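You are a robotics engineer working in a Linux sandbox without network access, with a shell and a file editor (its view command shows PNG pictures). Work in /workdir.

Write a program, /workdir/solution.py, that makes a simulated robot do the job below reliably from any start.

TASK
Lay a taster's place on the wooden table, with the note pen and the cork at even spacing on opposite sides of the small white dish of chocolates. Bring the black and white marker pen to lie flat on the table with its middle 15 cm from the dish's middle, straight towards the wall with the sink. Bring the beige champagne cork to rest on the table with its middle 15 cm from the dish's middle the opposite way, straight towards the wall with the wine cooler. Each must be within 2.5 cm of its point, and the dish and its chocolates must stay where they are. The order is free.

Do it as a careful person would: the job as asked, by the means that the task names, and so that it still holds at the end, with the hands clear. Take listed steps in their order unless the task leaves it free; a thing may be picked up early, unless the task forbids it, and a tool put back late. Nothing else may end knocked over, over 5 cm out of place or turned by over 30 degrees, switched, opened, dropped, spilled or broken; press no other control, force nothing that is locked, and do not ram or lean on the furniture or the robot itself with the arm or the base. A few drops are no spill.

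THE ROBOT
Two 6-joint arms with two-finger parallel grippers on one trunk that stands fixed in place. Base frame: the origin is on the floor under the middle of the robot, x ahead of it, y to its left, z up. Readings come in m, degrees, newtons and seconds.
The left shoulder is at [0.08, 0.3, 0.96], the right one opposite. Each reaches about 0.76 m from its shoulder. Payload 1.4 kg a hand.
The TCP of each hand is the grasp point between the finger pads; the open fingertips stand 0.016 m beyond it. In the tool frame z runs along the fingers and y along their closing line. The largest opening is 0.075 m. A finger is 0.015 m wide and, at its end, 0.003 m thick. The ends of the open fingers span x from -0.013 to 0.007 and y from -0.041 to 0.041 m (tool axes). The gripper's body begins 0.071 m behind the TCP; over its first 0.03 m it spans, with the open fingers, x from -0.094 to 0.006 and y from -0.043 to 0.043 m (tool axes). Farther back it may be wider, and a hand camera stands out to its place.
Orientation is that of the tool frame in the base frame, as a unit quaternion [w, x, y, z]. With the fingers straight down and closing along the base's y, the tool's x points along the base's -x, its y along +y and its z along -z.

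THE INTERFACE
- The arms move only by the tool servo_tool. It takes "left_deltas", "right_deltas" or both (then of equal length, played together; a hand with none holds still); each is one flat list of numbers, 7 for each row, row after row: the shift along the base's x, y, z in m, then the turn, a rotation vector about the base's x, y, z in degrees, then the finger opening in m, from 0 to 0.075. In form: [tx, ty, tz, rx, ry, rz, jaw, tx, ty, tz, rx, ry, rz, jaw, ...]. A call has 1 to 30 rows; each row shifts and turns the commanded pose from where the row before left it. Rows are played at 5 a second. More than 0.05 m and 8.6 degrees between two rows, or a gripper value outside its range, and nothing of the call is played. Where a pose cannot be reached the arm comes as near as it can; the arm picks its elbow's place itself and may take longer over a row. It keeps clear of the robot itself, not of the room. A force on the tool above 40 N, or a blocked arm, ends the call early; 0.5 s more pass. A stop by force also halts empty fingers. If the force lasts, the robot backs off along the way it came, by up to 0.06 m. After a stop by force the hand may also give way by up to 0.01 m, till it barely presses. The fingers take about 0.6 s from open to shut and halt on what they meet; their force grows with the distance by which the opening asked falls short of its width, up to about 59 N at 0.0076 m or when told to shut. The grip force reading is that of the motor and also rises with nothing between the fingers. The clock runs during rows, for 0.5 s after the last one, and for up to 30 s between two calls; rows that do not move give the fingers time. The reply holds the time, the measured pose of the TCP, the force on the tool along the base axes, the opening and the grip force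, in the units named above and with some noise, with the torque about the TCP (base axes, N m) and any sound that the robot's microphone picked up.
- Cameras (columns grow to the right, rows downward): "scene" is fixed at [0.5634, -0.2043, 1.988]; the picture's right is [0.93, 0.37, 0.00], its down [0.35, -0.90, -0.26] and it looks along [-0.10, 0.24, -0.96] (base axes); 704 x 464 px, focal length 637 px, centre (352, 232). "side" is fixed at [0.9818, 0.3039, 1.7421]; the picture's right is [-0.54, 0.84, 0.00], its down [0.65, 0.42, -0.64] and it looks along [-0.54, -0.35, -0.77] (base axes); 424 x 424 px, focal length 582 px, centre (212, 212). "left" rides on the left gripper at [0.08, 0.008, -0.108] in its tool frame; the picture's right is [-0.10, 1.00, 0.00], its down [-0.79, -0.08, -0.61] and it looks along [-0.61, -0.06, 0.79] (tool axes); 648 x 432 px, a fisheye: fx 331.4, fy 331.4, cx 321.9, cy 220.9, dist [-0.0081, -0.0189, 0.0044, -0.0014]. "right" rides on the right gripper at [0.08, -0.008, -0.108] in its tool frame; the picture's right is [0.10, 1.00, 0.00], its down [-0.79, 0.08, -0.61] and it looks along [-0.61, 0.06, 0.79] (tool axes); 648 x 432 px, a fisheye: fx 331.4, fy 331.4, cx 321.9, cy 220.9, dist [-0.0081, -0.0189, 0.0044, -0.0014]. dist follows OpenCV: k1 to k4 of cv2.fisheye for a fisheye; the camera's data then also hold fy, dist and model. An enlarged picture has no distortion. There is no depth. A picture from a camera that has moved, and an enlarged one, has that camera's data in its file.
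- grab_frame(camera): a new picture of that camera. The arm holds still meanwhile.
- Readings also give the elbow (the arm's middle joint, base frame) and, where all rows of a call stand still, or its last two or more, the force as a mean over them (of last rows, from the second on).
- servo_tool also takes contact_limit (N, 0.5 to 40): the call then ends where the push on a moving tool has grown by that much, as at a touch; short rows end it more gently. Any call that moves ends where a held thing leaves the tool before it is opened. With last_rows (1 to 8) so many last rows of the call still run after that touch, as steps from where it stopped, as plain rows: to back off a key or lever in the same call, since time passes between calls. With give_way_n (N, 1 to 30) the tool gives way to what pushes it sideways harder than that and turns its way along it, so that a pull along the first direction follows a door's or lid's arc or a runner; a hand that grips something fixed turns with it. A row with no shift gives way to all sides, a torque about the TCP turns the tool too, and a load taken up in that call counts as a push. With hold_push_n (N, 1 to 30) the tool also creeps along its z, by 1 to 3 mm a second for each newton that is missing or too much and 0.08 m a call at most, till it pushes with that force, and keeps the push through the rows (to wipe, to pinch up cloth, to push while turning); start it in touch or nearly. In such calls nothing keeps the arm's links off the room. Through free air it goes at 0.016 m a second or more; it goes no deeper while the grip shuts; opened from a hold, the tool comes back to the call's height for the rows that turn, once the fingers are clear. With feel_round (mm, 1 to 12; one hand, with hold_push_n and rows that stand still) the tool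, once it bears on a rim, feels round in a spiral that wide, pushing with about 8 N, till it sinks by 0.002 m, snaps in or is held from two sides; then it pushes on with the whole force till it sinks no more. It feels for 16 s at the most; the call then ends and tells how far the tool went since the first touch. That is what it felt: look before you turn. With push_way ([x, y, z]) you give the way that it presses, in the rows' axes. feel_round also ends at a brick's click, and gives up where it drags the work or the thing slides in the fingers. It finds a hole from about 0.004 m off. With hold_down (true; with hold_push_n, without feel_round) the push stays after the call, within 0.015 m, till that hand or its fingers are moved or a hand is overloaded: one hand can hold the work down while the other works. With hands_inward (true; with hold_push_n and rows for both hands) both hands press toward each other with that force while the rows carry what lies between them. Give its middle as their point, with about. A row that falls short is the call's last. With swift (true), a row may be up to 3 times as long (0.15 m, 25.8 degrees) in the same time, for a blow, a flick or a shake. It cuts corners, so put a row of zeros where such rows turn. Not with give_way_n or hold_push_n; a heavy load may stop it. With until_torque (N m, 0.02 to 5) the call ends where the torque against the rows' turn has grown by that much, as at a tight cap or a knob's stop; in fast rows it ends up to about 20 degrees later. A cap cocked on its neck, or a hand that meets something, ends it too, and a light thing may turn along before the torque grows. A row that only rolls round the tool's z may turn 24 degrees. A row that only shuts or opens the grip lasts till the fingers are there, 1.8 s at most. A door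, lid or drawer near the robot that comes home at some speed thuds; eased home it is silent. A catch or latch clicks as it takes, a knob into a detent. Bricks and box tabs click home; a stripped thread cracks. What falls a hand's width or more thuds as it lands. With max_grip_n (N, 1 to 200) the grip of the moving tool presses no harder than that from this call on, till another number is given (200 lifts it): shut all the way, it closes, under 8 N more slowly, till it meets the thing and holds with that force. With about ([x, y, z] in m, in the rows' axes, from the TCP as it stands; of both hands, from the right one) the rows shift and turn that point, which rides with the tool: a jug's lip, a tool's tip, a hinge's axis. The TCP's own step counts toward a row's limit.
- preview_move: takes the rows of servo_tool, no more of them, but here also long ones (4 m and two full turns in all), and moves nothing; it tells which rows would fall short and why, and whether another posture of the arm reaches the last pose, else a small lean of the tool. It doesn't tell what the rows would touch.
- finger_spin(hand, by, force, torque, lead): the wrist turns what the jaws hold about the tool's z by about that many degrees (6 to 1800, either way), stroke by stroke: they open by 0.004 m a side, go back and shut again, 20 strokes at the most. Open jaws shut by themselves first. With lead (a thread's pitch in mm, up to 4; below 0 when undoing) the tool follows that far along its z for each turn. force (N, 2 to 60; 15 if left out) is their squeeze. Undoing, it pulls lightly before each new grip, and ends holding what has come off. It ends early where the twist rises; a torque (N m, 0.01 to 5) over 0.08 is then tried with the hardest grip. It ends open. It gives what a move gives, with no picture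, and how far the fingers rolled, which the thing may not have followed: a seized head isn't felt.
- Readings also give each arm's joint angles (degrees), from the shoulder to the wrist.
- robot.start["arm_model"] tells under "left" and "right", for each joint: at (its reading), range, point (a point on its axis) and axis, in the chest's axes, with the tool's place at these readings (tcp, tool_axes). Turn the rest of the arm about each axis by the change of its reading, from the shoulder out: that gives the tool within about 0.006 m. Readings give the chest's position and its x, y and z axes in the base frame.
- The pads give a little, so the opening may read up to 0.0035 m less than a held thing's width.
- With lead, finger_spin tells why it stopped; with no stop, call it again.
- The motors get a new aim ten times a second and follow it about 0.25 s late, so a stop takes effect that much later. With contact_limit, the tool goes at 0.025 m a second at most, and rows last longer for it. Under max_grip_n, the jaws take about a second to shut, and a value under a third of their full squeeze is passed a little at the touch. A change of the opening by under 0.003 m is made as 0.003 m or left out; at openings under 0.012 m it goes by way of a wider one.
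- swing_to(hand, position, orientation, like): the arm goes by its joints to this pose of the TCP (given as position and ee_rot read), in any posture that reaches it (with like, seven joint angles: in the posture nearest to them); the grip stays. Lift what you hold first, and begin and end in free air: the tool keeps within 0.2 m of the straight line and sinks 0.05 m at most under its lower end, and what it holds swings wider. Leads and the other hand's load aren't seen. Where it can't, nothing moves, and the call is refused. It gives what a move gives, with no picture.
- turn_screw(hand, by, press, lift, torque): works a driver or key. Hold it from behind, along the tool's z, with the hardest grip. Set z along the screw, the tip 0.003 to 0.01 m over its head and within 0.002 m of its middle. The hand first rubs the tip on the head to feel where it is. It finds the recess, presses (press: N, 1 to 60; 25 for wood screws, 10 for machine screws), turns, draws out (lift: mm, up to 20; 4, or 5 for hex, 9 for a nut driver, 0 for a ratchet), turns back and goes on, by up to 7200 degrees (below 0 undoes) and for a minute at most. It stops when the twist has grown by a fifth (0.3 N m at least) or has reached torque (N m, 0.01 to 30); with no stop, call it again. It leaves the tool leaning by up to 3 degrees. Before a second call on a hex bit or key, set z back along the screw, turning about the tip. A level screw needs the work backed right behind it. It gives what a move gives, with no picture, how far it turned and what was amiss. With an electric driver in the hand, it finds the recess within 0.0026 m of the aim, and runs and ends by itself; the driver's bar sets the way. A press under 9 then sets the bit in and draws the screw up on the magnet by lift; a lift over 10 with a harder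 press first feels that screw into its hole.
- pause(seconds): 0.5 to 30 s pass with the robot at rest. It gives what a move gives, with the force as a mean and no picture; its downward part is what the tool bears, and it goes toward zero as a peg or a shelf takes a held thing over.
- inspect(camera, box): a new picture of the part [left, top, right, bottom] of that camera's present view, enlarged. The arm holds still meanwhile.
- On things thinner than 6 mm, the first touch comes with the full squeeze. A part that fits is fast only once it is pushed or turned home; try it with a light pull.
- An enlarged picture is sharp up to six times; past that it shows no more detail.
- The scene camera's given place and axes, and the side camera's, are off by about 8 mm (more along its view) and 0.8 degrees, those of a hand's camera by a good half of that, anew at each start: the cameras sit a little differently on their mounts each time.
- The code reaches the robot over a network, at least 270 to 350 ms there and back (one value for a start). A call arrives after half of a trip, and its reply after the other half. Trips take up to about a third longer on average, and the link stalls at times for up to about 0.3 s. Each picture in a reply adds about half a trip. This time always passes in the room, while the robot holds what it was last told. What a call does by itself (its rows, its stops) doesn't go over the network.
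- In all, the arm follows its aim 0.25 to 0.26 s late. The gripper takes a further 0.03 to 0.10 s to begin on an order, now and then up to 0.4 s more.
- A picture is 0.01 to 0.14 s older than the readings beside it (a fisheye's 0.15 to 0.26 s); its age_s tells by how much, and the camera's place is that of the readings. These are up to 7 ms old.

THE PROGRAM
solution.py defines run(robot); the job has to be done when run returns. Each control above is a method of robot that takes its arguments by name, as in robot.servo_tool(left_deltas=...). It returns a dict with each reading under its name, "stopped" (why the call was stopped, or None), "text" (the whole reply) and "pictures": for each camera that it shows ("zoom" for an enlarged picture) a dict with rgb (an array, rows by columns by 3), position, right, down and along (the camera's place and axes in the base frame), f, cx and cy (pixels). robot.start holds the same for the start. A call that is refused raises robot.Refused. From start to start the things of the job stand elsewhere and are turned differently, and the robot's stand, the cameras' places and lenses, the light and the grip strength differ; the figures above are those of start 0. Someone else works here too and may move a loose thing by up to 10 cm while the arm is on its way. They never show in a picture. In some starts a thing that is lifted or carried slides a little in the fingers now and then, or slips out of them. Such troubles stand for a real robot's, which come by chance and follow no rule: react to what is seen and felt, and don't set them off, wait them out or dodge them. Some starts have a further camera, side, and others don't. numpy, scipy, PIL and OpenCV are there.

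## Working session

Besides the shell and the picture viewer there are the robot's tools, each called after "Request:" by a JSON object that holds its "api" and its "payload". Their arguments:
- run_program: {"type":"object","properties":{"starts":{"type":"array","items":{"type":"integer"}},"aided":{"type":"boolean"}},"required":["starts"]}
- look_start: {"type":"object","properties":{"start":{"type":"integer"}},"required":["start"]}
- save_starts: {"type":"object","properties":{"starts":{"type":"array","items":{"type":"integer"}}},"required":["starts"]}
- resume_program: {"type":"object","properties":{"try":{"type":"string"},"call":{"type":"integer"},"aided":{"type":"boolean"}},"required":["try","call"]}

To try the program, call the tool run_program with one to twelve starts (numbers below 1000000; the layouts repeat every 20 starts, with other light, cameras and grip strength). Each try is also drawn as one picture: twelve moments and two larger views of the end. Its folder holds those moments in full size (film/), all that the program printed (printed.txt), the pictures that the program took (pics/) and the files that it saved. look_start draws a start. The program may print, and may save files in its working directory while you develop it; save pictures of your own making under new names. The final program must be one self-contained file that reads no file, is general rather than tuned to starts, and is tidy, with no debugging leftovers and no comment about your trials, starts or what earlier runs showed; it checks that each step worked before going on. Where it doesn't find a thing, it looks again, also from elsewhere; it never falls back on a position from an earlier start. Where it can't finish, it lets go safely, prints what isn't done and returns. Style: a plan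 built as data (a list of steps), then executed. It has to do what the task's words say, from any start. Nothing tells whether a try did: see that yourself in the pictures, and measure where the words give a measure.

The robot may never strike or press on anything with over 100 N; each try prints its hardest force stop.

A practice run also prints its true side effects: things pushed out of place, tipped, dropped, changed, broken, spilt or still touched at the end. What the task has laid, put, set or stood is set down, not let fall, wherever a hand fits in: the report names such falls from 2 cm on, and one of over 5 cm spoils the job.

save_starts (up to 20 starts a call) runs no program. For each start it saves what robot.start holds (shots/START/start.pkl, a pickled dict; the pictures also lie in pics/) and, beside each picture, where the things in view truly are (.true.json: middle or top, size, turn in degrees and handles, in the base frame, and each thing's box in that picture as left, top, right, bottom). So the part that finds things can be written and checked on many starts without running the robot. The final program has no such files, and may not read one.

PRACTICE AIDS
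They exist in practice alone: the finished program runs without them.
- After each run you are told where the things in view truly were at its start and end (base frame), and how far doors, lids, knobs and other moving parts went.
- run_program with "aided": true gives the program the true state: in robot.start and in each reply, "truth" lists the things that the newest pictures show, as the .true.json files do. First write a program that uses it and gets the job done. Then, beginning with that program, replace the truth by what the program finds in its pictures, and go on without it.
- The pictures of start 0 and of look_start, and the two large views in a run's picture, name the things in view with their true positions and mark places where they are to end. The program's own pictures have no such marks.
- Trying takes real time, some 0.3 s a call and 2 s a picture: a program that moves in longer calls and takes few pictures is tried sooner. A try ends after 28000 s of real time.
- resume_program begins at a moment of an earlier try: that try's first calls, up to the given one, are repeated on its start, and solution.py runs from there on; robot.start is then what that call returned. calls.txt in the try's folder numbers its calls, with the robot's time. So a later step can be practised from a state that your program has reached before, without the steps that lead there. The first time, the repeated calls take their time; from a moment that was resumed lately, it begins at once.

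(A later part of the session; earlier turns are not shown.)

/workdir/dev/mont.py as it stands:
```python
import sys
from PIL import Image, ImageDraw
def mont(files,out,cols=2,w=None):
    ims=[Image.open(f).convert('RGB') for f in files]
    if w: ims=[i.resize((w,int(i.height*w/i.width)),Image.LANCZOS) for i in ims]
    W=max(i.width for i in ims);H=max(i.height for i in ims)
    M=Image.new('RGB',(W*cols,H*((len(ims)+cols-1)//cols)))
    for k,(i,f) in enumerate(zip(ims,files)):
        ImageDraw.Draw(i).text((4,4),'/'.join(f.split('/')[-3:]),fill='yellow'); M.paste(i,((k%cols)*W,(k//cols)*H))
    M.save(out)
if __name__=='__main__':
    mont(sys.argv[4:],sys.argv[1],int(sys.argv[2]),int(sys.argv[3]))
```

Request:
{"api": "run_program", "payload": {"starts": [1,2,3,4,5,6]}}

```text
start 1: the program ran to its end; ended at 126 s after 76 calls; force stops 0; side effects: none; picture: runs/009_start1/film.png
truly, at the start (base frame, m): marker pen middle [0.533, -0.204, 0.929], turned -70.0 degrees; tasting table top [0.693, 0.0, 0.92], turned -90.0 degrees; champagne cork middle [0.42, 0.107, 0.944], turned -101.0 degrees; small dish middle [0.639, -0.044, 0.93], turned -90.0 degrees; left table drawer middle [0.565, 0.332, 0.799], slid to 0.0 (shut 0.0, open 0.34); jar lid middle [0.66, 0.342, 0.981], turned -87.0 degrees; jar lid middle [0.662, 0.264, 0.981], turned -96.0 degrees; aroma jar middle [0.66, 0.342, 0.952], turned -87.0 degrees; aroma jar middle [0.662, 0.264, 0.952], turned -96.0 degrees; jar lid middle [0.664, 0.42, 0.981], turned -94.0 degrees; aroma jar middle [0.664, 0.42, 0.952], turned -94.0 degrees; jar lid middle [0.666, 0.498, 0.981], turned -92.0 degrees; aroma jar middle [0.666, 0.498, 0.952], turned -92.0 degrees; right table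 drawer middle [0.564, -0.328, 0.799], slid to 0.0 (shut 0.0, open 0.34)
truly, at the end (base frame, m): marker pen middle [0.637, -0.197, 0.929], turned 9.0 degrees; tasting table top [0.693, 0.0, 0.92], turned -90.0 degrees; champagne cork middle [0.639, 0.107, 0.944], turned -85.0 degrees; small dish middle [0.639, -0.044, 0.93], turned -90.0 degrees; jar lid middle [0.666, 0.498, 0.981], turned -92.0 degrees; jar lid middle [0.664, 0.42, 0.981], turned -94.0 degrees; jar lid middle [0.664, 0.576, 0.981], turned -101.0 degrees; aroma jar middle [0.666, 0.498, 0.952], turned -92.0 degrees; left table drawer middle [0.565, 0.332, 0.799], slid to 0.0 (shut 0.0, open 0.34); aroma jar middle [0.664, 0.42, 0.952], turned -94.0 degrees; aroma jar middle [0.664, 0.576, 0.952], turned -101.0 degrees; right table drawer middle [0.564, -0.328, 0.799], slid to 0.0 (shut 0.0, open 0.34); jar lid middle [0.66, 0.342, 0.981], turned -87.0 degrees; aroma jar middle [0.66, 0.342, 0.952], turned -87.0 degrees
truly, parts that move: left table drawer slides from 0 (shut) to 340 (open) mm: 0 at the start, 0 to 0 on the way, 0 at the end; right table drawer slides from 0 (shut) to 340 (open) mm: 0 at the start, 0 to 0 on the way, 0 at the end
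0.5314, -0.2078, 0.9322] [-54.8, 41.0, 0.4] lag [-0.3, -1.4, 6.1] Fz 1.73 w 0.0161 g 27.3  
  step lift pen
    t94.6 r n3 at [0.531, -0.2078, 0.9641] [-54.8, 40.5, 0.1] lag [-0.7, -1.4, 2.7] Fz -3.6 w 0.0159 g 27.6  
    t95.6 r n1 at [0.5307, -0.2056, 0.9617] [-54.7, 39.9, 0.1] lag [-1.5, -0.4, 2.5] Fz 0.2 w 0.0159 g 27.9  
  step carry pen
   look scene dish near [0.6359, -0.0538] -> xy[0.636, -0.0538] yaw134 up rise0 m0.9 tcp 
   plan pen ('right', Grip(tilt=40, twist=15, lean=0, offset=0, opening=0.058, cost=1.8125), [0.6347, -0.1995, 0.9314, 9.9224, 40.0, 0.0], 2, np.float64(2.2))
    t100.1 r n15 at [0.6318, -0.199, 0.953] [9.8, 40.0, 0.1] lag [-2.9, 0.5, 1.6] Fz -3.8 w 0.0158 g 27.2  
    t101.2 r n1 at [0.6354, -0.1992, 0.9525] [9.8, 40.2, 0.1] lag [-1.7, 0.7, 2.4] Fz -2.9 w 0.0158 g 26.9  
  step set_down pen
    t102.7 r n3 at [0.6358, -0.199, 0.9505] [9.7, 40.4, 0.1] lag [-1.3, 0.9, 6.4] Fz 2.1 w 0.0158 g 26.7  
    t104.2 r n3 at [0.6363, -0.1995, 0.9441] [9.7, 40.3, 0.1] lag [-0.8, 0.4, 6.0] Fz 1.92 w 0.0158 g 26.7  
    t105.7 r n3 at [0.6361, -0.1995, 0.9401] [9.7, 40.2, 0.1] lag [-1.0, 0.4, 5.0] Fz 1.96 w 0.0158 g 26.7  
    t107.1 r n3 at [0.636, -0.1995, 0.9372] [9.7, 40.2, 0.1] lag [-1.1, 0.4, 5.1] Fz 1.85 w 0.0158 g 27.0  
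    t108.6 r n3 at [0.636, -0.1996, 0.9343] [9.7, 40.2, 0.1] lag [-1.1, 0.3, 5.2] Fz 2.06 w 0.0158 g 26.8  
    t110.1 r n3 at [0.637, -0.1991, 0.932] [9.7, 40.5, 0.1] lag [-0.1, 0.8, 5.9] Fz 2.16 w 0.0158 g 27.0  
    t111.6 r n3 at [0.6387, -0.1987, 0.9317] [9.7, 41.0, 0.0] lag [1.6, 1.2, 8.6] Fz 3.12 w 0.0158 g 27.1  
    t113.0 r n3 at [0.6388, -0.1989, 0.9316] [9.7, 41.0, 0.0] lag [1.7, 1.0, 11.5] Fz 4.68 w 0.0158 g 27.5  
    t114.1 r n1 at [0.6389, -0.1991, 0.9318] [9.7, 41.0, 0.0] lag [1.8, 0.8, 6.1] Fz 0.8 w 0.0158 g 26.7  
  step let_go pen
    t116.6 r n7 at [0.6389, -0.2015, 0.932] [9.7, 40.9, -0.2] lag [1.8, -1.6, 6.3] Fz 0.06 w 0.0398 g 0.1  
    t118.6 r n6 at [0.6072, -0.2074, 0.9759] [9.7, 40.5, -0.2] lag [2.8, 0.0, -6.1] Fz 1.8 w 0.0398 g 0.1  
    t123.1 r n18 at [0.2524, -0.4939, 1.0412] [-45.1, 28.4, 0.0] lag [1.5, -3.0, 1.2] Fz 2.1 w 0.0398 g 0.0  
   look scene dish near [0.6361, -0.0537] -> xy[0.6359, -0.0537] yaw168 up rise0 m1.3 tcp 
   look scene cork near [0.6388, 0.0964] -> xy[0.6374, 0.096] yaw-172 up rise0 m0.3 tcp 
   look scene pen near [0.6355, -0.2049] -> xy[0.6353, -0.2048] yaw9 lying rise-0 m0.1 tcp 
Done: the cork is 0.1 cm from its point.
Done: the pen is 0.1 cm from its point.

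start 2: the program ran to its end; ended at 161 s after 102 calls; force stops 0; side effects: none; picture: runs/009_start2/film.png
truly, at the start (base frame, m): marker pen middle [0.459, -0.451, 0.929], turned -70.0 degrees; tasting table top [0.693, -0.25, 0.92], turned -90.0 degrees; champagne cork middle [0.404, -0.134, 0.944], turned 88.0 degrees; small dish middle [0.568, -0.266, 0.93], turned -90.0 degrees; jar lid middle [0.664, 0.313, 0.981], turned -101.0 degrees; aroma jar middle [0.664, 0.313, 0.952], turned -101.0 degrees; jar lid middle [0.666, 0.235, 0.981], turned -92.0 degrees; dark chocolate middle [0.547, -0.275, 0.933], turned -157.0 degrees; aroma jar middle [0.666, 0.235, 0.952], turned -92.0 degrees; jar lid middle [0.664, 0.157, 0.981], turned -94.0 degrees; dark chocolate middle [0.577, -0.287, 0.933], turned -66.0 degrees; aroma jar middle [0.664, 0.157, 0.952], turned -94.0 degrees; dark chocolate middle [0.559, -0.245, 0.933], turned 109.0 degrees; left table drawer middle [0.565, 0.082, 0.799], slid to 0.0 (shut 0.0, open 0.34); right table drawer middle [0.564, -0.578, 0.799], slid to 0.0 (shut 0.0, open 0.34); dark chocolate middle [0.589, -0.257, 0.933], turned 23.0 degrees
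truly, at the end (base frame, m): marker pen middle [0.568, -0.421, 0.93], turned -13.0 degrees; tasting table top [0.693, -0.25, 0.92], turned -90.0 degrees; champagne cork middle [0.566, -0.113, 0.944], turned 89.0 degrees; small dish middle [0.568, -0.266, 0.93], turned -90.0 degrees; dark chocolate middle [0.547, -0.275, 0.933], turned -157.0 degrees; dark chocolate middle [0.577, -0.287, 0.933], turned -66.0 degrees; right table drawer middle [0.564, -0.578, 0.799], slid to 0.0 (shut 0.0, open 0.34); dark chocolate middle [0.559, -0.245, 0.933], turned 109.0 degrees; dark chocolate middle [0.589, -0.257, 0.933], turned 23.0 degrees
truly, parts that move: left table drawer slides from 0 (shut) to 340 (open) mm: 0 at the start, 0 to 0 on the way, 0 at the end; right table drawer slides from 0 (shut) to 340 (open) mm: 0 at the start, 0 to 0 on the way, 0 at the end
2, 0.5, 1.1] Fz 1.04 w 0.0159 g 25.8  
  step lift pen
    t131.4 r n3 at [0.4638, -0.4476, 0.9622] [-70.0, 29.8, -0.3] lag [-1.8, 1.4, -3.6] Fz -2.4 w 0.0159 g 25.9  
    t132.9 r n1 at [0.4666, -0.4485, 0.9674] [-70.1, 30.2, 0.2] lag [-0.5, 1.6, -1.5] Fz 0.0 w 0.0159 g 31.3  
  step carry pen
   look scene dish near [0.5628, -0.2482] -> xy[0.5628, -0.2482] yaw130 up rise0 m0.6 tcp 
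   plan pen ('right', Grip(tilt=30, twist=0, lean=0, offset=0, opening=0.048, cost=0.0), [0.569, -0.4196, 0.9358, -13.2178, 30.0, 0.0], 2, np.float64(0.4))
    t137.1 r n14 at [0.5673, -0.4219, 0.9569] [-13.7, 30.5, 0.1] lag [-1.7, -2.3, 1.1] Fz -1.4 w 0.0159 g 26.9  
    t138.2 r n1 at [0.5691, -0.419, 0.9562] [-13.1, 30.0, -0.1] lag [-1.4, -1.4, 1.3] Fz -0.7 w 0.0159 g 26.8  
  step set_down pen
    t139.6 r n3 at [0.5702, -0.4187, 0.9541] [-13.0, 30.2, -0.1] lag [-0.3, -1.1, 5.2] Fz 2.04 w 0.0159 g 26.7  
    t141.0 r n3 at [0.5696, -0.4189, 0.9467] [-13.0, 29.9, -0.1] lag [-0.9, -1.3, 3.8] Fz 1.74 w 0.0159 g 26.8  
    t142.5 r n3 at [0.5694, -0.4189, 0.9429] [-13.0, 29.8, -0.1] lag [-1.1, -1.3, 3.0] Fz 1.46 w 0.0159 g 26.9  
    t143.9 r n3 at [0.5698, -0.419, 0.94] [-13.0, 29.9, -0.1] lag [-0.7, -1.4, 3.1] Fz 1.98 w 0.0159 g 27.6  
    t145.3 r n3 at [0.5697, -0.4186, 0.939] [-13.0, 29.9, -0.1] lag [-0.8, -1.0, 5.1] Fz 4.41 w 0.0159 g 26.8  
    t146.8 r n3 at [0.5699, -0.4186, 0.9366] [-12.9, 30.1, -0.1] lag [-0.6, -1.0, 5.7] Fz 4.85 w 0.0159 g 26.6  
    t148.2 r n3 at [0.57, -0.4186, 0.9365] [-12.9, 30.2, -0.1] lag [-0.5, -1.0, 8.6] Fz 6.22 w 0.0159 g 26.7  
    t149.7 r n3 at [0.5701, -0.4186, 0.9362] [-12.9, 30.5, -0.1] lag [-0.4, -1.0, 11.3] Fz 6.66 w 0.0159 g 27.0  
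    t150.7 r n1 at [0.5701, -0.4186, 0.9364] [-12.9, 30.5, -0.1] lag [-0.4, -1.0, 5.9] Fz 0.5 w 0.0159 g 27.2  
  step let_go pen
    t153.1 r n7 at [0.5706, -0.4177, 0.9364] [-12.8, 30.6, 0.1] lag [0.1, -0.1, 5.9] Fz 0.36 w 0.0398 g 1.1  
    t155.2 r n6 at [0.538, -0.4116, 0.9806] [-13.0, 30.2, 0.2] lag [1.5, -1.7, -5.8] Fz 0.6 w 0.0398 g 0.0  
    t158.4 r n12 at [0.2541, -0.4927, 1.04] [-45.3, 28.2, -0.3] lag [3.2, -1.8, 0.0] Fz 2.7 w 0.0398 g 0.1  
   look scene dish near [0.563, -0.2483] -> xy[0.5628, -0.2482] yaw128 up rise0 m0.6 tcp 
   look scene cork near [0.5625, -0.0983] -> xy[0.5621, -0.0977] yaw146 up rise0 m0.5 tcp 
   look scene pen near [0.5643, -0.4013] -> xy[0.5637, -0.401] yaw-13 lying rise-0 m0.3 tcp 
Done: the cork is 0.1 cm from its point.
Done: the pen is 0.3 cm from its point.

start 3: the program ran to its end; ended at 160 s after 101 calls; force stops 0; side effects: none; picture: runs/009_start3/film.png
truly, at the start (base frame, m): marker pen middle [0.456, -0.403, 0.929], turned -70.0 degrees; tasting table top [0.693, -0.25, 0.92], turned -90.0 degrees; champagne cork middle [0.566, -0.099, 0.944], turned 66.0 degrees; small dish middle [0.722, -0.255, 0.93], turned -90.0 degrees; left table drawer middle [0.565, 0.082, 0.799], slid to 0.0 (shut 0.0, open 0.34); right table drawer middle [0.564, -0.578, 0.799], slid to 0.0 (shut 0.0, open 0.34); jar lid middle [0.733, 0.289, 0.981], turned -94.0 degrees; jar lid middle [0.73, 0.211, 0.981], turned -87.0 degrees; aroma jar middle [0.733, 0.289, 0.952], turned -94.0 degrees; jar lid middle [0.735, 0.367, 0.981], turned -92.0 degrees; aroma jar middle [0.73, 0.211, 0.952], turned -87.0 degrees; aroma jar middle [0.735, 0.367, 0.952], turned -92.0 degrees
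truly, at the end (base frame, m): marker pen middle [0.71, -0.412, 0.928], turned -9.0 degrees; tasting table top [0.693, -0.25, 0.92], turned -90.0 degrees; champagne cork middle [0.71, -0.107, 0.944], turned 61.0 degrees; small dish middle [0.722, -0.255, 0.93], turned -90.0 degrees; right table drawer middle [0.564, -0.578, 0.799], slid to 0.0 (shut 0.0, open 0.34)
truly, parts that move: left table drawer slides from 0 (shut) to 340 (open) mm: 0 at the start, 0 to 0 on the way, 0 at the end; right table drawer slides from 0 (shut) to 340 (open) mm: 0 at the start, 0 to 0 on the way, 0 at the end
.2, 11.4] Fz 6.28 w 0.0476 g 0.4  
    t127.0 r n1 at [0.4403, -0.3709, 0.939] [-69.3, 45.4, 0.8] lag [2.2, 0.2, 6.7] Fz 2.2 w 0.0476 g 0.4  
    t130.3 r n7 at [0.4395, -0.3714, 0.9382] [-69.5, 45.5, 0.5] lag [1.4, -0.3, 5.9] Fz 1.81 w 0.0158 g 30.6  
  step lift pen
    t131.9 r n4 at [0.4381, -0.3709, 0.9645] [-69.4, 45.0, -1.0] lag [-2.1, -0.1, -5.6] Fz -2.9 w 0.0158 g 30.8  
    t133.0 r n1 at [0.4406, -0.3703, 0.9704] [-69.3, 44.9, -0.3] lag [-1.4, 0.4, -4.5] Fz -2.1 w 0.0158 g 31.0  
  step carry pen
   look scene dish near [0.7188, -0.2514] -> xy[0.719, -0.2514] yaw70 up rise0 m1.1 tcp 
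   plan pen ('right', Grip(tilt=45, twist=0, lean=0, offset=0.04, opening=0.048, cost=3.1224999999999996), [0.6751, -0.4028, 0.9401, -9.4884, 45.0, 0.0], 2, np.float64(4.4))
    t137.5 r n15 at [0.6738, -0.4006, 0.9635] [-10.0, 45.2, 0.2] lag [-1.3, 2.2, 3.4] Fz -4.4 w 0.0158 g 30.5  
    t138.6 r n1 at [0.6758, -0.4023, 0.9608] [-9.3, 45.0, -0.3] lag [-0.4, 2.4, 3.6] Fz -2.7 w 0.0158 g 30.6  
  step set_down pen
    t140.1 r n3 at [0.6748, -0.4024, 0.9498] [-9.3, 44.2, -0.3] lag [-1.4, 2.3, -1.4] Fz 2.04 w 0.0158 g 30.8  
    t141.5 r n3 at [0.6755, -0.4029, 0.9488] [-9.3, 44.4, -0.3] lag [-0.7, 1.8, 0.6] Fz 2.1 w 0.0158 g 31.1  
    t143.0 r n3 at [0.6749, -0.4028, 0.9423] [-9.3, 44.0, -0.3] lag [-1.3, 1.9, -2.9] Fz 0.32 w 0.0158 g 30.3  
    t144.5 r n3 at [0.6753, -0.4029, 0.939] [-9.3, 44.0, -0.3] lag [-0.9, 1.8, -3.2] Fz 1.34 w 0.0158 g 30.3  
    t146.0 r n3 at [0.6761, -0.4031, 0.938] [-9.3, 44.1, -0.3] lag [-0.1, 1.6, -1.2] Fz 2.51 w 0.0158 g 30.5  
    t147.5 r n3 at [0.6764, -0.4032, 0.938] [-9.3, 44.4, -0.3] lag [0.2, 1.5, 1.8] Fz 3.89 w 0.0158 g 29.9  
    t148.6 r n1 at [0.6757, -0.4031, 0.9378] [-9.3, 44.2, -0.3] lag [-0.5, 1.6, -3.4] Fz -2.3 w 0.0158 g 30.2  
  step let_go pen
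    t151.1 r n7 at [0.6759, -0.4027, 0.9383] [-9.2, 44.3, -0.2] lag [-0.3, 2.0, -2.9] Fz -0.47 w 0.0398 g 0.0  
    t153.0 r n5 at [0.6446, -0.3965, 0.9838] [-9.2, 44.3, -0.2] lag [3.2, 0.6, -4.5] Fz 2.0 w 0.0398 g 0.1  
    t156.8 r n15 at [0.2517, -0.4922, 1.0408] [-45.2, 28.4, -0.2] lag [0.8, -1.3, 0.8] Fz -2.0 w 0.0398 g 0.1  
   look scene dish near [0.7189, -0.2514] -> xy[0.7188, -0.2514] yaw75 up rise0 m1.2 tcp 
   look scene cork near [0.7044, -0.103] -> xy[0.7049, -0.1038] yaw127 up rise0 m0.5 tcp 
   look scene pen near [0.7087, -0.4064] -> xy[0.7091, -0.4064] yaw-9 lying rise0 m0.4 tcp 
Done: the cork is 1.4 cm from its point.
Done: the pen is 1.1 cm from its point.

start 4: the program ran to its end; ended at 116 s after 71 calls; force stops 0; side effects: none; picture: runs/009_start4/film.png
truly, at the start (base frame, m): marker pen middle [0.55, -0.245, 0.929], turned -70.0 degrees; tasting table top [0.693, -0.1, 0.92], turned -90.0 degrees; champagne cork middle [0.54, 0.043, 0.944], turned 51.0 degrees; small dish middle [0.66, -0.013, 0.93], turned -90.0 degrees; left table drawer middle [0.565, 0.232, 0.799], slid to 0.0 (shut 0.0, open 0.34); right table drawer middle [0.564, -0.428, 0.799], slid to 0.0 (shut 0.0, open 0.34)
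truly, at the end (base frame, m): marker pen middle [0.649, -0.174, 0.929], turned 12.0 degrees; tasting table top [0.693, -0.1, 0.92], turned -90.0 degrees; champagne cork middle [0.662, 0.139, 0.944], turned 54.0 degrees; small dish middle [0.66, -0.013, 0.93], turned -90.0 degrees; right table drawer middle [0.564, -0.428, 0.799], slid to 0.0 (shut 0.0, open 0.34)
truly, parts that move: left table drawer slides from 0 (shut) to 340 (open) mm: 0 at the start, 0 to 0 on the way, 0 at the end; right table drawer slides from 0 (shut) to 340 (open) mm: 0 at the start, 0 to 0 on the way, 0 at the end
.5465, -0.238, 0.9365] [-54.9, 40.1, 0.3] lag [0.3, 0.3, 4.0] Fz 3.05 w 0.0579 g 0.1  
    t81.5 r n3 at [0.5465, -0.238, 0.9364] [-55.0, 40.2, 0.2] lag [0.3, 0.3, 6.9] Fz 3.86 w 0.0579 g 0.0  
    t82.6 r n1 at [0.5465, -0.238, 0.9366] [-55.0, 40.2, 0.2] lag [0.3, 0.3, 2.6] Fz 1.3 w 0.0579 g 0.1  
    t86.6 r n7 at [0.5464, -0.2385, 0.9364] [-55.2, 40.2, 0.1] lag [0.2, -0.2, 2.4] Fz 0.41 w 0.0157 g 26.0  
  step lift pen
    t88.0 r n3 at [0.5455, -0.2379, 0.9688] [-55.0, 40.2, 0.2] lag [-0.7, 0.4, 1.3] Fz -2.2 w 0.0157 g 26.7  
  step carry pen
   look scene dish near [0.6621, -0.0122] -> xy[0.6621, -0.0122] yaw-161 up rise0 m0.6 tcp 
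   plan pen ('right', Grip(tilt=40, twist=15, lean=0, offset=0.015, opening=0.058, cost=2.1725), [0.6399, -0.1773, 0.9375, 11.9496, 40.0, 0.0], 2, np.float64(2.7))
    t92.5 r n16 at [0.6388, -0.1759, 0.9597] [11.7, 40.3, 0.1] lag [-1.1, 1.4, 2.2] Fz -2.5 w 0.0157 g 26.2  
  step set_down pen
    t93.9 r n3 at [0.6394, -0.1762, 0.9571] [11.7, 40.5, 0.1] lag [-0.5, 1.1, 5.6] Fz 2.95 w 0.0157 g 25.9  
    t95.4 r n3 at [0.6385, -0.1768, 0.9476] [11.7, 39.9, 0.2] lag [-1.4, 0.5, 2.1] Fz 2.08 w 0.0157 g 26.4  
    t96.8 r n3 at [0.6394, -0.1764, 0.9452] [11.7, 40.1, 0.1] lag [-0.5, 0.9, 2.7] Fz 2.14 w 0.0157 g 26.0  
    t98.2 r n3 at [0.6396, -0.1764, 0.9421] [11.7, 40.0, 0.2] lag [-0.3, 0.9, 2.6] Fz 2.0 w 0.0157 g 26.0  
    t99.7 r n3 at [0.639, -0.1765, 0.937] [11.7, 39.9, 0.2] lag [-0.9, 0.8, 0.5] Fz 2.5 w 0.0157 g 25.6  
    t101.5 r n3 at [0.6405, -0.176, 0.9369] [11.8, 40.2, 0.1] lag [0.6, 1.3, 3.4] Fz 3.96 w 0.0157 g 30.8  
    t103.0 r n3 at [0.641, -0.1759, 0.937] [11.8, 40.7, 0.1] lag [1.1, 1.4, 6.5] Fz 5.04 w 0.0157 g 30.5  
    t104.0 r n1 at [0.64, -0.1756, 0.9368] [11.8, 40.3, 0.2] lag [0.1, 1.7, 0.3] Fz -3.4 w 0.0157 g 30.3  
  step let_go pen
    t107.2 r n7 at [0.6393, -0.1755, 0.9369] [11.8, 40.2, 0.2] lag [-0.6, 1.8, 0.4] Fz 0.14 w 0.0397 g 0.0  
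    t109.2 r n6 at [0.608, -0.182, 0.9819] [11.8, 40.2, 0.2] lag [3.0, 0.7, -5.0] Fz 0.3 w 0.0397 g 0.1  
    t113.6 r n18 at [0.2537, -0.4943, 1.0399] [-45.4, 28.3, -0.1] lag [2.8, -3.4, -0.1] Fz 1.9 w 0.0397 g 0.1  
   look scene dish near [0.6622, -0.0123] -> xy[0.6621, -0.0121] yaw-147 up rise0 m1.0 tcp 
   look scene cork near [0.6639, 0.1397] -> xy[0.6632, 0.1389] yaw-146 up rise0 m0.3 tcp 
   look scene pen near [0.6562, -0.17] -> xy[0.655, -0.1701] yaw13 lying rise-0 m0.2 tcp 
Done: the cork is 0.2 cm from its point.
Done: the pen is 1.1 cm from its point.

start 5: the program ran to its end; ended at 164 s after 106 calls; force stops 0; side effects: none; picture: runs/009_start5/film.png
truly, at the start (base frame, m): marker pen middle [0.447, -0.037, 0.929], turned -70.0 degrees; tasting table top [0.693, 0.2, 0.92], turned -90.0 degrees; champagne cork middle [0.366, 0.232, 0.944], turned -116.0 degrees; small dish middle [0.635, 0.126, 0.93], turned -90.0 degrees; dark chocolate middle [0.626, 0.147, 0.933], turned 109.0 degrees; dark chocolate middle [0.614, 0.117, 0.933], turned -157.0 degrees; dark chocolate middle [0.656, 0.135, 0.933], turned 23.0 degrees; dark chocolate middle [0.644, 0.105, 0.933], turned -66.0 degrees; left table drawer middle [0.565, 0.532, 0.799], slid to 0.0 (shut 0.0, open 0.34); jar lid middle [0.662, 0.528, 0.981], turned -96.0 degrees; aroma jar middle [0.662, 0.528, 0.952], turned -96.0 degrees; tumbler middle [0.67, -0.48, 0.966], turned -90.0 degrees
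truly, at the end (base frame, m): marker pen middle [0.626, -0.028, 0.929], turned -22.0 degrees; tasting table top [0.693, 0.2, 0.92], turned -90.0 degrees; champagne cork middle [0.645, 0.286, 0.935], turned -113.0 degrees; small dish middle [0.635, 0.126, 0.93], turned -90.0 degrees; jar lid middle [0.662, 0.528, 0.981], turned -96.0 degrees; aroma jar middle [0.662, 0.528, 0.952], turned -96.0 degrees; jar lid middle [0.66, 0.606, 0.981], turned -87.0 degrees; tumbler middle [0.67, -0.48, 0.966], turned -90.0 degrees; aroma jar middle [0.66, 0.606, 0.952], turned -87.0 degrees
truly, parts that move: left table drawer slides from 0 (shut) to 340 (open) mm: 0 at the start, 0 to 0 on the way, 0 at the end; right table drawer slides from 0 (shut) to 340 (open) mm: 0 at the start, 0 to 0 on the way, 0 at the end
0.65 w 0.016 g 26.6  
  step lift pen
    t133.6 l n3 at [0.4352, -0.001, 0.9537] [-66.7, 43.9, -1.1] lag [-2.5, 1.9, -12.8] Fz -3.0 w 0.016 g 26.2  
    t134.6 l n1 at [0.4382, -0.0031, 0.9674] [-67.1, 45.1, 0.1] lag [-1.7, 1.4, -9.9] Fz -0.5 w 0.016 g 25.9  
  step carry pen
   look scene dish near [0.6322, 0.1122] -> xy[0.6324, 0.1122] yaw106 up rise0 m0.7 tcp 
   plan pen ('left', Grip(tilt=45, twist=0, lean=0, offset=0.04, opening=0.048, cost=3.1224999999999996), [0.5982, -0.0154, 0.9365, -19.6899, 45.0, 0.0], 2, np.float64(4.6))
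    t138.3 l n12 at [0.5961, -0.017, 0.9584] [-19.8, 45.2, -0.2] lag [-2.1, -1.6, 1.9] Fz -3.6 w 0.016 g 26.5  
    t139.3 l n1 at [0.5977, -0.0155, 0.9579] [-19.6, 45.2, -0.3] lag [-2.2, -1.4, 3.1] Fz -0.6 w 0.016 g 26.1  
  step set_down pen
    t140.7 l n3 at [0.5963, -0.0142, 0.9448] [-19.3, 44.2, 0.1] lag [-3.6, -0.1, -4.0] Fz -0.53 w 0.016 g 26.5  
    t142.2 l n3 at [0.5964, -0.0147, 0.9419] [-19.4, 44.2, 0.2] lag [-3.5, -0.6, -3.9] Fz 1.59 w 0.016 g 25.6  
    t143.6 l n3 at [0.5983, -0.0157, 0.9405] [-19.4, 44.6, 0.1] lag [-1.6, -1.6, -2.3] Fz 1.97 w 0.016 g 25.8  
    t145.0 l n3 at [0.5995, -0.0163, 0.9401] [-19.5, 45.1, -0.0] lag [-0.4, -2.2, 0.3] Fz 3.01 w 0.016 g 25.5  
    t146.4 l n3 at [0.5995, -0.0163, 0.94] [-19.5, 45.2, -0.1] lag [-0.4, -2.2, 3.2] Fz 2.38 w 0.016 g 25.3  
    t148.3 l n3 at [0.5996, -0.0164, 0.9401] [-19.4, 45.8, -0.2] lag [-0.3, -2.3, 6.3] Fz 4.23 w 0.016 g 31.9  
    t149.3 l n1 at [0.5969, -0.0144, 0.9428] [-19.5, 45.0, -0.0] lag [-3.0, -0.3, -1.2] Fz -3.8 w 0.0156 g 31.8  
  step let_go pen
    t151.7 l n7 at [0.5985, -0.0158, 0.9471] [-19.5, 45.2, -0.0] lag [-1.4, -1.7, 3.1] Fz -0.46 w 0.0396 g 0.1  
    t153.7 l n6 at [0.5681, -0.0038, 0.9892] [-19.4, 44.8, -0.2] lag [2.6, 0.3, -7.9] Fz 2.9 w 0.0396 g 0.2  
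    t159.3 l n24 at [0.2521, 0.4926, 1.0384] [45.3, 28.2, 0.3] lag [1.2, 1.7, -1.6] Fz 1.6 w 0.0396 g 0.1  
   look scene dish near [0.6325, 0.1121] -> xy[0.6322, 0.1122] yaw176 up rise0 m0.8 tcp 
   look scene cork near [0.6401, 0.2713] -> xy[0.641, 0.2704] yaw-20 lying rise0 m3.3 tcp 
   look scene pen near [0.6247, -0.039] -> None tcp 
   look side dish near [0.6316, 0.1273] -> xy[0.6313, 0.1273] yaw89 up rise0 m1.3 tcp 
   look side cork near [0.642, 0.292] -> xy[0.6426, 0.2896] yaw-21 lying rise0 m6.8 tcp 
   look side pen near [0.6221, -0.0221] -> xy[0.6223, -0.023] yaw-23 lying rise0 m0.9 tcp 
Done: the cork is 1.2 cm from its point.
Done: the pen is 1.1 cm from its point.

start 6: the program ran to its end; ended at 244 s after 143 calls; force stops 0; side effects: none; picture: runs/009_start6/film.png
truly, at the start (base frame, m): marker pen middle [0.516, -0.147, 0.929], turned -70.0 degrees; tasting table top [0.843, 0.05, 0.92], turned -90.0 degrees; champagne cork middle [0.581, 0.256, 0.944], turned 141.0 degrees; small dish middle [0.693, -0.001, 0.93], turned -90.0 degrees; right table drawer middle [0.714, -0.278, 0.799], slid to 0.0 (shut 0.0, open 0.34); left table drawer middle [0.715, 0.382, 0.799], slid to 0.0 (shut 0.0, open 0.34); aroma jar middle [0.721, 0.433, 0.952], turned -96.0 degrees; jar lid middle [0.721, 0.433, 0.981], turned -96.0 degrees; aroma jar middle [0.719, 0.511, 0.952], turned -87.0 degrees; jar lid middle [0.719, 0.511, 0.981], turned -87.0 degrees; dark chocolate middle [0.684, 0.02, 0.933], turned 109.0 degrees; dark chocolate middle [0.672, -0.01, 0.933], turned -157.0 degrees; dark chocolate middle [0.702, -0.022, 0.933], turned -66.0 degrees; dark chocolate middle [0.714, 0.008, 0.933], turned 23.0 degrees; aroma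 jar middle [0.723, 0.589, 0.952], turned -94.0 degrees; jar lid middle [0.723, 0.589, 0.981], turned -94.0 degrees
truly, at the end (base frame, m): marker pen middle [0.516, -0.147, 0.929], turned -70.0 degrees; tasting table top [0.843, 0.05, 0.92], turned -90.0 degrees; champagne cork middle [0.692, 0.15, 0.944], turned 144.0 degrees; small dish middle [0.693, -0.001, 0.93], turned -90.0 degrees
truly, parts that move: right table drawer slides from 0 (shut) to 340 (open) mm: 0 at the start, 0 to 0 on the way, 0 at the end; left table drawer slides from 0 (shut) to 340 (open) mm: 0 at the start, 0 to 0 on the way, 0 at the end
0  
  step home_in pen
    t203.1 r n3 at [0.5122, -0.1064, 0.9624] [-54.7, 45.4, 13.8] lag [5.1, -0.6, -8.0] Fz 1.6 w 0.058 g 0.2  
    t204.1 r n1 at [0.5081, -0.1069, 0.9665] [-54.7, 45.4, 13.5] lag [5.4, -1.6, -10.7] Fz 0.7 w 0.058 g 0.0  
    t205.1 r n1 at [0.5072, -0.1071, 0.9706] [-54.7, 44.9, 13.9] lag [5.3, -2.7, -10.0] Fz 0.9 w 0.058 g 0.1  
   hand pen xy[0.5255, -0.1438] yaw-70 lying rise3 m1.9 bias [0.0074, 0.0008]
pen: the hand's camera doesn't show the pen as it was seen before
    t214.7 r n34 at [0.2573, -0.4937, 1.0374] [-44.9, 28.2, -0.0] lag [6.4, -2.8, -2.6] Fz 1.4 w 0.058 g 0.1  
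   look scene dish near [0.6943, 0.002] -> xy[0.694, 0.002] yaw-157 up rise0 m2.7 tcp 
   look scene cork near [0.6948, 0.1539] -> xy[0.6943, 0.1534] yaw-152 up rise0 m0.4 tcp 
   look scene pen near [0.5182, -0.145] -> xy[0.5181, -0.1446] yaw-70 lying rise0 m0.5 tcp 
  step choose_grip pen
   plan pen ('right', Grip(tilt=45, twist=15, lean=14, offset=0.04, opening=0.058, cost=7.104753086419753), [0.6585, -0.1498, 0.9363, 3.3955, 45.0, 0.0], 2, np.float64(10.0))
  step hover pen
    t226.3 r n35 at [0.4822, -0.068, 1.0] [-54.9, 44.8, 14.4] lag [3.6, -3.2, -2.8] Fz -3.2 w 0.058 g 0.2  
  step register pen
   hand pen xy[0.5253, -0.1446] yaw-70 lying rise2 m1.5 bias [0.0074, 0.0008]
   look scene pen near [0.5179, -0.1453] -> None tcp 
   plan pen ('right', Grip(tilt=45, twist=15, lean=14, offset=0.04, opening=0.058, cost=7.104753086419753), [0.6583, -0.1505, 0.9386, 3.3364, 45.0, 0.0], 2, np.float64(10.1))
  step hover pen
    t228.8 r n1 at [0.4821, -0.068, 1.0033] [-54.8, 44.8, 14.6] lag [4.1, -2.2, -1.8] Fz -2.3 w 0.058 g 0.0  
  step home_in pen
    t230.2 r n3 at [0.5117, -0.1072, 0.9624] [-54.7, 45.4, 13.8] lag [4.8, -0.6, -7.7] Fz 2.5 w 0.058 g 0.0  
    t231.2 r n1 at [0.5088, -0.1072, 0.968] [-54.7, 45.3, 13.9] lag [6.1, -1.1, -8.6] Fz 1.8 w 0.058 g 0.1  
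   hand pen xy[0.5253, -0.1446] yaw-70 lying rise2 m1.5 bias [0.0072, 0.0]
pen: the hand's camera doesn't show the pen as it was seen before
    t240.8 r n34 at [0.2585, -0.4929, 1.0345] [-44.6, 28.3, 0.1] lag [7.6, -2.0, -5.5] Fz 1.4 w 0.058 g 0.1  
   look scene dish near [0.6943, 0.002] -> xy[0.694, 0.002] yaw-157 up rise0 m2.7 tcp 
   look scene cork near [0.6947, 0.1538] -> xy[0.6943, 0.1534] yaw-152 up rise0 m0.4 tcp 
   look scene pen near [0.5182, -0.145] -> xy[0.5181, -0.1446] yaw-70 lying rise0 m0.5 tcp 
Done: the cork is 0.1 cm from its point.
Not done: the pen is 17.6 cm from its point.
```

```bash
cd /workdir; for s in 1 2 3 4 5 6; do echo "== $s"; grep -E "^(cork|pen|Could)|out of reach" runs/009_start$s/printed.txt | cut -c1-260 | uniq -c; done; grep -v "n3 at" runs/009_start5/printed.txt | head -60 | cut -c1-200; cat > dev/handpics.sh <<'E'
#!/bin/bash
# handpics.sh RUN [cols] : montage of the hand pictures
python3 /workdir/dev/mont.py /tmp/a.png ${2:-4} 480 $(ls /workdir/runs/$1/pics/*{left,right}.png | grep -v "/000_" | sort | head -${3:-12})
E
chmod +x dev/handpics.sh; dev/handpics.sh 009_start6 4 8
```

```text
== 1
== 2
      1 pen: stopped in row 3 (right hand): the held thing left the tool; the commanded pose is now the measured one
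== 3
      2 cork: the hand's camera doesn't show the cork as it was seen before
== 4
== 5
      1 cork: the fingers stand 0.000 m apart: that is not the cork
== 6
      7 pen: the hand's camera doesn't show the pen as it was seen before
    t4.1 l n17 at [0.25, 0.4883, 1.0389] [45.0, 27.7, 0.1] lag [-0.9, -2.6, -1.1] Fz -1.5 w 0.0752 g 0.0  
    t7.5 r n13 at [0.2516, -0.4893, 1.0394] [-44.4, 27.8, -0.1] lag [0.7, 1.6, -0.6] Fz 1.9 w 0.0752 g 0.0  
   look scene dish near [0.6325, 0.1121] -> xy[0.6322, 0.1122] yaw176 up rise0 m0.8 tcp 
   look scene cork near [0.3626, 0.2165] -> xy[0.3645, 0.215] yaw122 up rise-0 m5.8 tcp 
   look scene pen near [0.448, -0.0495] -> xy[0.4482, -0.0502] yaw-70 lying rise-0 m0.8 tcp 
  step choose_grip cork
   plan cork ('left', Grip(tilt=40, twist=-130, lean=0, offset=0, opening=0.075, cost=0.0), [0.6292, 0.2624, 0.957, -3.7834, 40.0, 0.0], 2, np.float64(0.5))
  step hover cork
    t15.2 l n20 at [0.2922, 0.2261, 1.0162] [-8.6, 39.6, -0.1] lag [-0.1, 0.5, -0.8] Fz 2.6 w 0.0752 g 0.0  
  step register cork
   hand cork xy[0.3536, 0.2419] yaw122 up rise3 m0.8 bias [0.0, 0.0]
   look scene cork near [0.3536, 0.2419] -> xy[0.3642, 0.2152] yaw119 up rise-0 m9.9 tcp 
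   plan cork ('left', Grip(tilt=40, twist=-150, lean=0, offset=0, opening=0.075, cost=0.0), [0.6186, 0.2889, 0.9596, -1.1406, 40.0, 0.0], 2, np.float64(0.5))
  step hover cork
    t19.9 l n13 at [0.2891, 0.277, 1.02] [-28.0, 39.8, -0.1] lag [-0.3, 0.5, 0.4] Fz 2.4 w 0.0752 g 0.1  
  step home_in cork
    t21.1 l n2 at [0.3227, 0.2588, 0.9947] [-28.4, 40.6, -0.1] lag [-0.1, 0.3, 3.1] Fz 2.7 w 0.0752 g 0.1  
    t22.1 l n1 at [0.3225, 0.259, 0.9911] [-28.1, 39.7, 0.2] lag [-0.4, 0.8, 2.1] Fz -1.5 w 0.0752 g 0.1  
   hand cork xy[0.3603, 0.2445] yaw122 up rise3 m0.8 bias [-0.0106, 0.0267]
    t23.7 l n1 at [0.3254, 0.2615, 0.9876] [-27.9, 39.1, -0.3] lag [-4.1, 0.3, -4.3] Fz -1.9 w 0.0752 g 0.1  
    t24.8 l n1 at [0.3297, 0.2614, 0.9924] [-28.4, 39.9, -0.0] lag [-3.2, 0.5, -3.1] Fz -2.0 w 0.0752 g 0.1  
   hand cork xy[0.3609, 0.2455] yaw122 up rise3 m1.1 bias [-0.004, 0.0293]
  step grasp cork
    t27.0 l n4 at [0.3578, 0.2475, 0.9622] [-28.3, 40.5, 0.1] lag [-0.4, 0.6, 2.2] Fz 0.4 w 0.0752 g 0.0  
    t32.0 l n7 at [0.3584, 0.2477, 0.9607] [-28.2, 40.3, 0.1] lag [0.2, 0.8, 0.7] Fz 0.24 w 0.0 g 0.0  
cork: the fingers stand 0.000 m apart: that is not the cork
    t34.4 l n7 at [0.3583, 0.2474, 0.9606] [-28.2, 40.2, 0.3] lag [0.1, 0.5, 0.6] Fz -0.4 w 0.024 g 0.0  
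    t36.4 l n6 at [0.3276, 0.2638, 1.0056] [-27.8, 39.4, 0.4] lag [0.1, -0.1, -5.0] Fz -2.9 w 0.024 g 0.0  
    t40.9 l n18 at [0.2492, 0.4886, 1.0378] [45.2, 27.7, 0.3] lag [-1.7, -2.3, -2.2] Fz -1.9 w 0.024 g 0.0  
   look scene dish near [0.6325, 0.1121] -> xy[0.6322, 0.1122] yaw106 up rise0 m0.8 tcp 
   look scene cork near [0.409, 0.198] -> xy[0.4098, 0.1973] yaw-34 lying rise-0 m3.3 tcp 
   look scene pen near [0.448, -0.0495] -> xy[0.4482, -0.0502] yaw-70 lying rise-0 m0.8 tcp 
  step choose_grip cork
   plan cork ('left', Grip(tilt=40, twist=0, lean=0, offset=0, opening=0.075, cost=0.25), [0.626, 0.2935, 0.9368, -20.7582, 40.0, 0.0], 2, np.float64(1.0))
  step hover cork
    t48.5 l n19 at [0.362, 0.2571, 0.9986] [-33.3, 40.0, 0.4] lag [-0.4, 0.0, 1.8] Fz 3.5 w 0.0752 g 0.0  
  step register cork
   hand cork xy[0.4076, 0.2249] yaw-32 lying rise2 m3.3 bias [-0.0034, 0.0303]
   look scene cork near [0.411, 0.1946] -> xy[0.4098, 0.1973] yaw-34 lying rise-0 m3.4 tcp 
   plan cork ('left', Grip(tilt=40, twist=0, lean=0, offset=0, opening=0.075, cost=0.25), [0.6273, 0.2909, 0.9385, -21.0185, 40.0, 0.0], 2, np.float64(1.0))
  step hover cork
    t50.9 l n1 at [0.3631, 0.2535, 0.9983] [-31.2, 39.8, 0.1] lag [0.7, 0.8, -0.2] Fz 2.7 w 0.0752 g 0.1  
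  step home_in cork
    t53.3 l n1 at [0.404, 0.2273, 0.961] [-31.4, 39.5, -0.2] lag [-4.1, 0.7, -2.6] Fz 0.4 w 0.0752 g 0.1  
   hand cork xy[0.4087, 0.2223] yaw-31 lying rise1 m3.2 bias [-0.0022, 0.0277]
  step grasp cork
    t54.9 l n1 at [0.4058, 0.2244, 0.9622] [-31.1, 39.9, -0.1] lag [-0.3, 0.6, -0.7] Fz 0.2 w 0.0752 g 0.1  
    t67.1 l n1 at [0.4072, 0.2237, 0.9384] [-31.1, 40.7, 0.2] lag [1.1, -0.1, 3.0] Fz 2.0 w 0.0752 g 0.1  
    t71.5 l n7 at [0.4069, 0.2244, 0.9374] [-30.8, 40.3, 0.2] lag [0.8, 0.6, 2.0] Fz 0.48 w 0.0228 g 26.5  
  step lift cork
    t74.0 l n1 at [0.4052, 0.2246, 0.9661] [-30.9, 39.6, 0.1] lag [-1.5, 1.3, -7.5] Fz -3.0 w 0.0228 g 26.5  
  step carry cork
   look scene dish near [0.6322, 0.1122] -> xy[0.6324, 0.1122] yaw176 up rise0 m0.7 tcp 
   plan cork ('left', Grip(tilt=40, twist=0, lean=0, offset=0, opening=0.075, cost=0.25), [0.6285, 0.2883, 0.9379, -21.2783, 40.0, 0.0], 2, np.float64(0.9))
    t78.1 l n14 at [0.6277, 0.2892, 0.9607] [-21.1, 40.3, 0.1] lag [-0.8, 0.9, 2.8] Fz -0.7 w 0.0228 g 26.2  
    t79.1 l n1 at [0.628, 0.2883, 0.9589] [-21.1, 40.2, 0.1] lag [-1.2, 0.7, 3.3] Fz -1.5 w 0.0228 g 26.5  
  step set_down cork
    t91.4 l n1 at [0.6333, 0.2884, 0.9369] [-21.1, 41.4, 0.5] lag [4.1, 0.8, 5.7] Fz 0.2 w 0.0228 g 26.1  
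  step let_go cork
    t94.0 l n7 at [0.6338, 0.2921, 0.9376] [-20.7, 41.1, 1.0] lag [4.6, 4.5, 6.4] Fz -0.9 w 0.0468 g 0.2  
```

View /tmp/a.png

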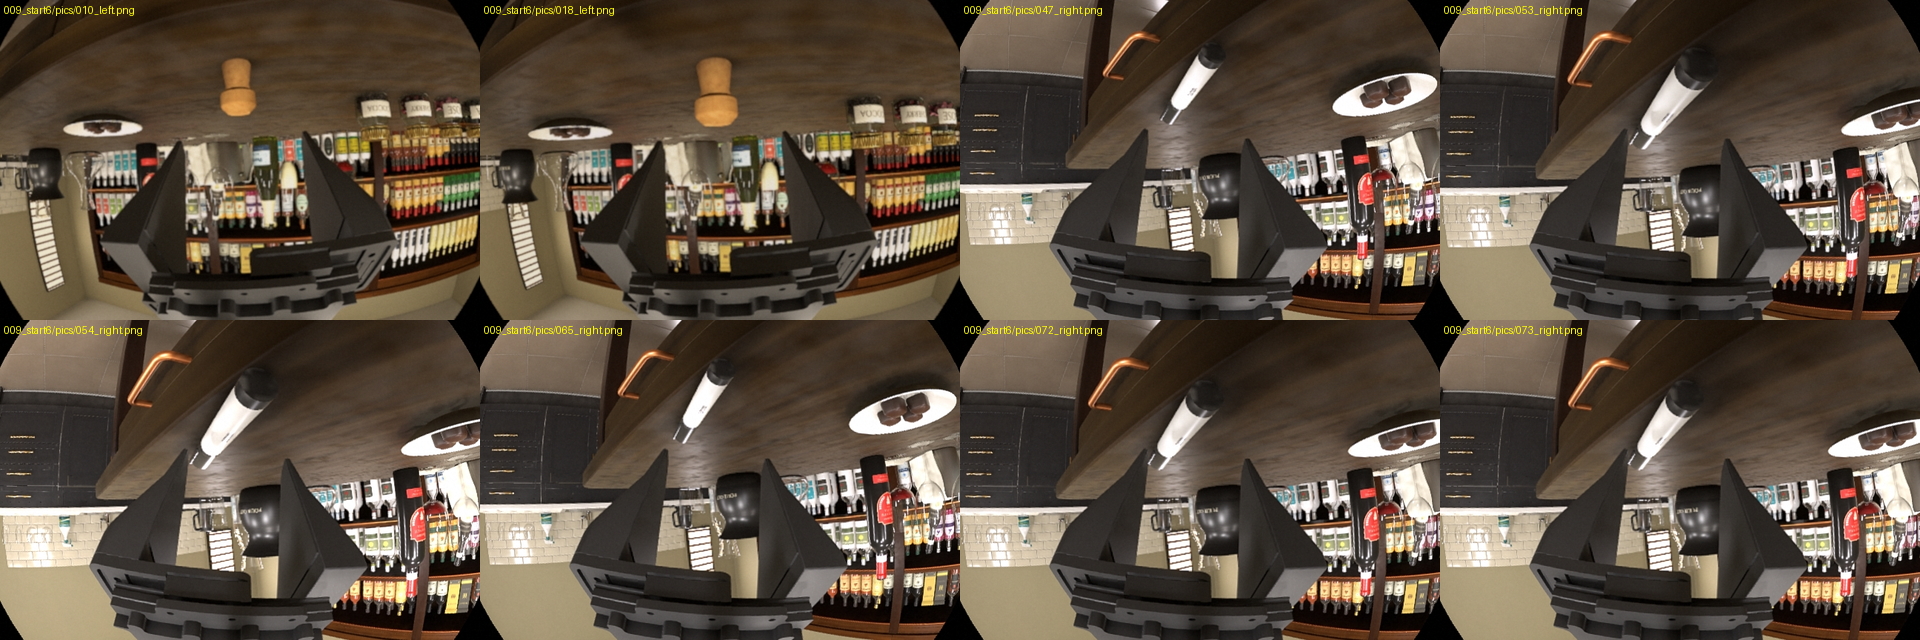

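```bash
cd /workdir; ls runs/009_start5/film; python3 dev/mont.py /tmp/a.png 3 640 $(ls runs/009_start5/pics/*left.png | sed -n 2,4p) $(ls runs/009_start5/film/* | sed -n 2,4p); grep -n "" runs/009_start5/calls.txt | sed -n 14,22p | cut -c1-200
```

```text
00_0s.png
01_15s.png
02_27s.png
03_41s.png
04_54s.png
05_72s.png
06_83s.png
07_100s.png
08_109s.png
09_129s.png
10_146s.png
11_164s.png
14:14 23.7 s servo_tool
15:15 24.8 s servo_tool
16:16 25.1 s grab_frame
17:17 27.0 s servo_tool
18:18 32.0 s servo_tool
19:19 34.4 s servo_tool
20:20 36.4 s servo_tool
21:21 40.9 s servo_tool
22:22 41.1 s grab_frame
```

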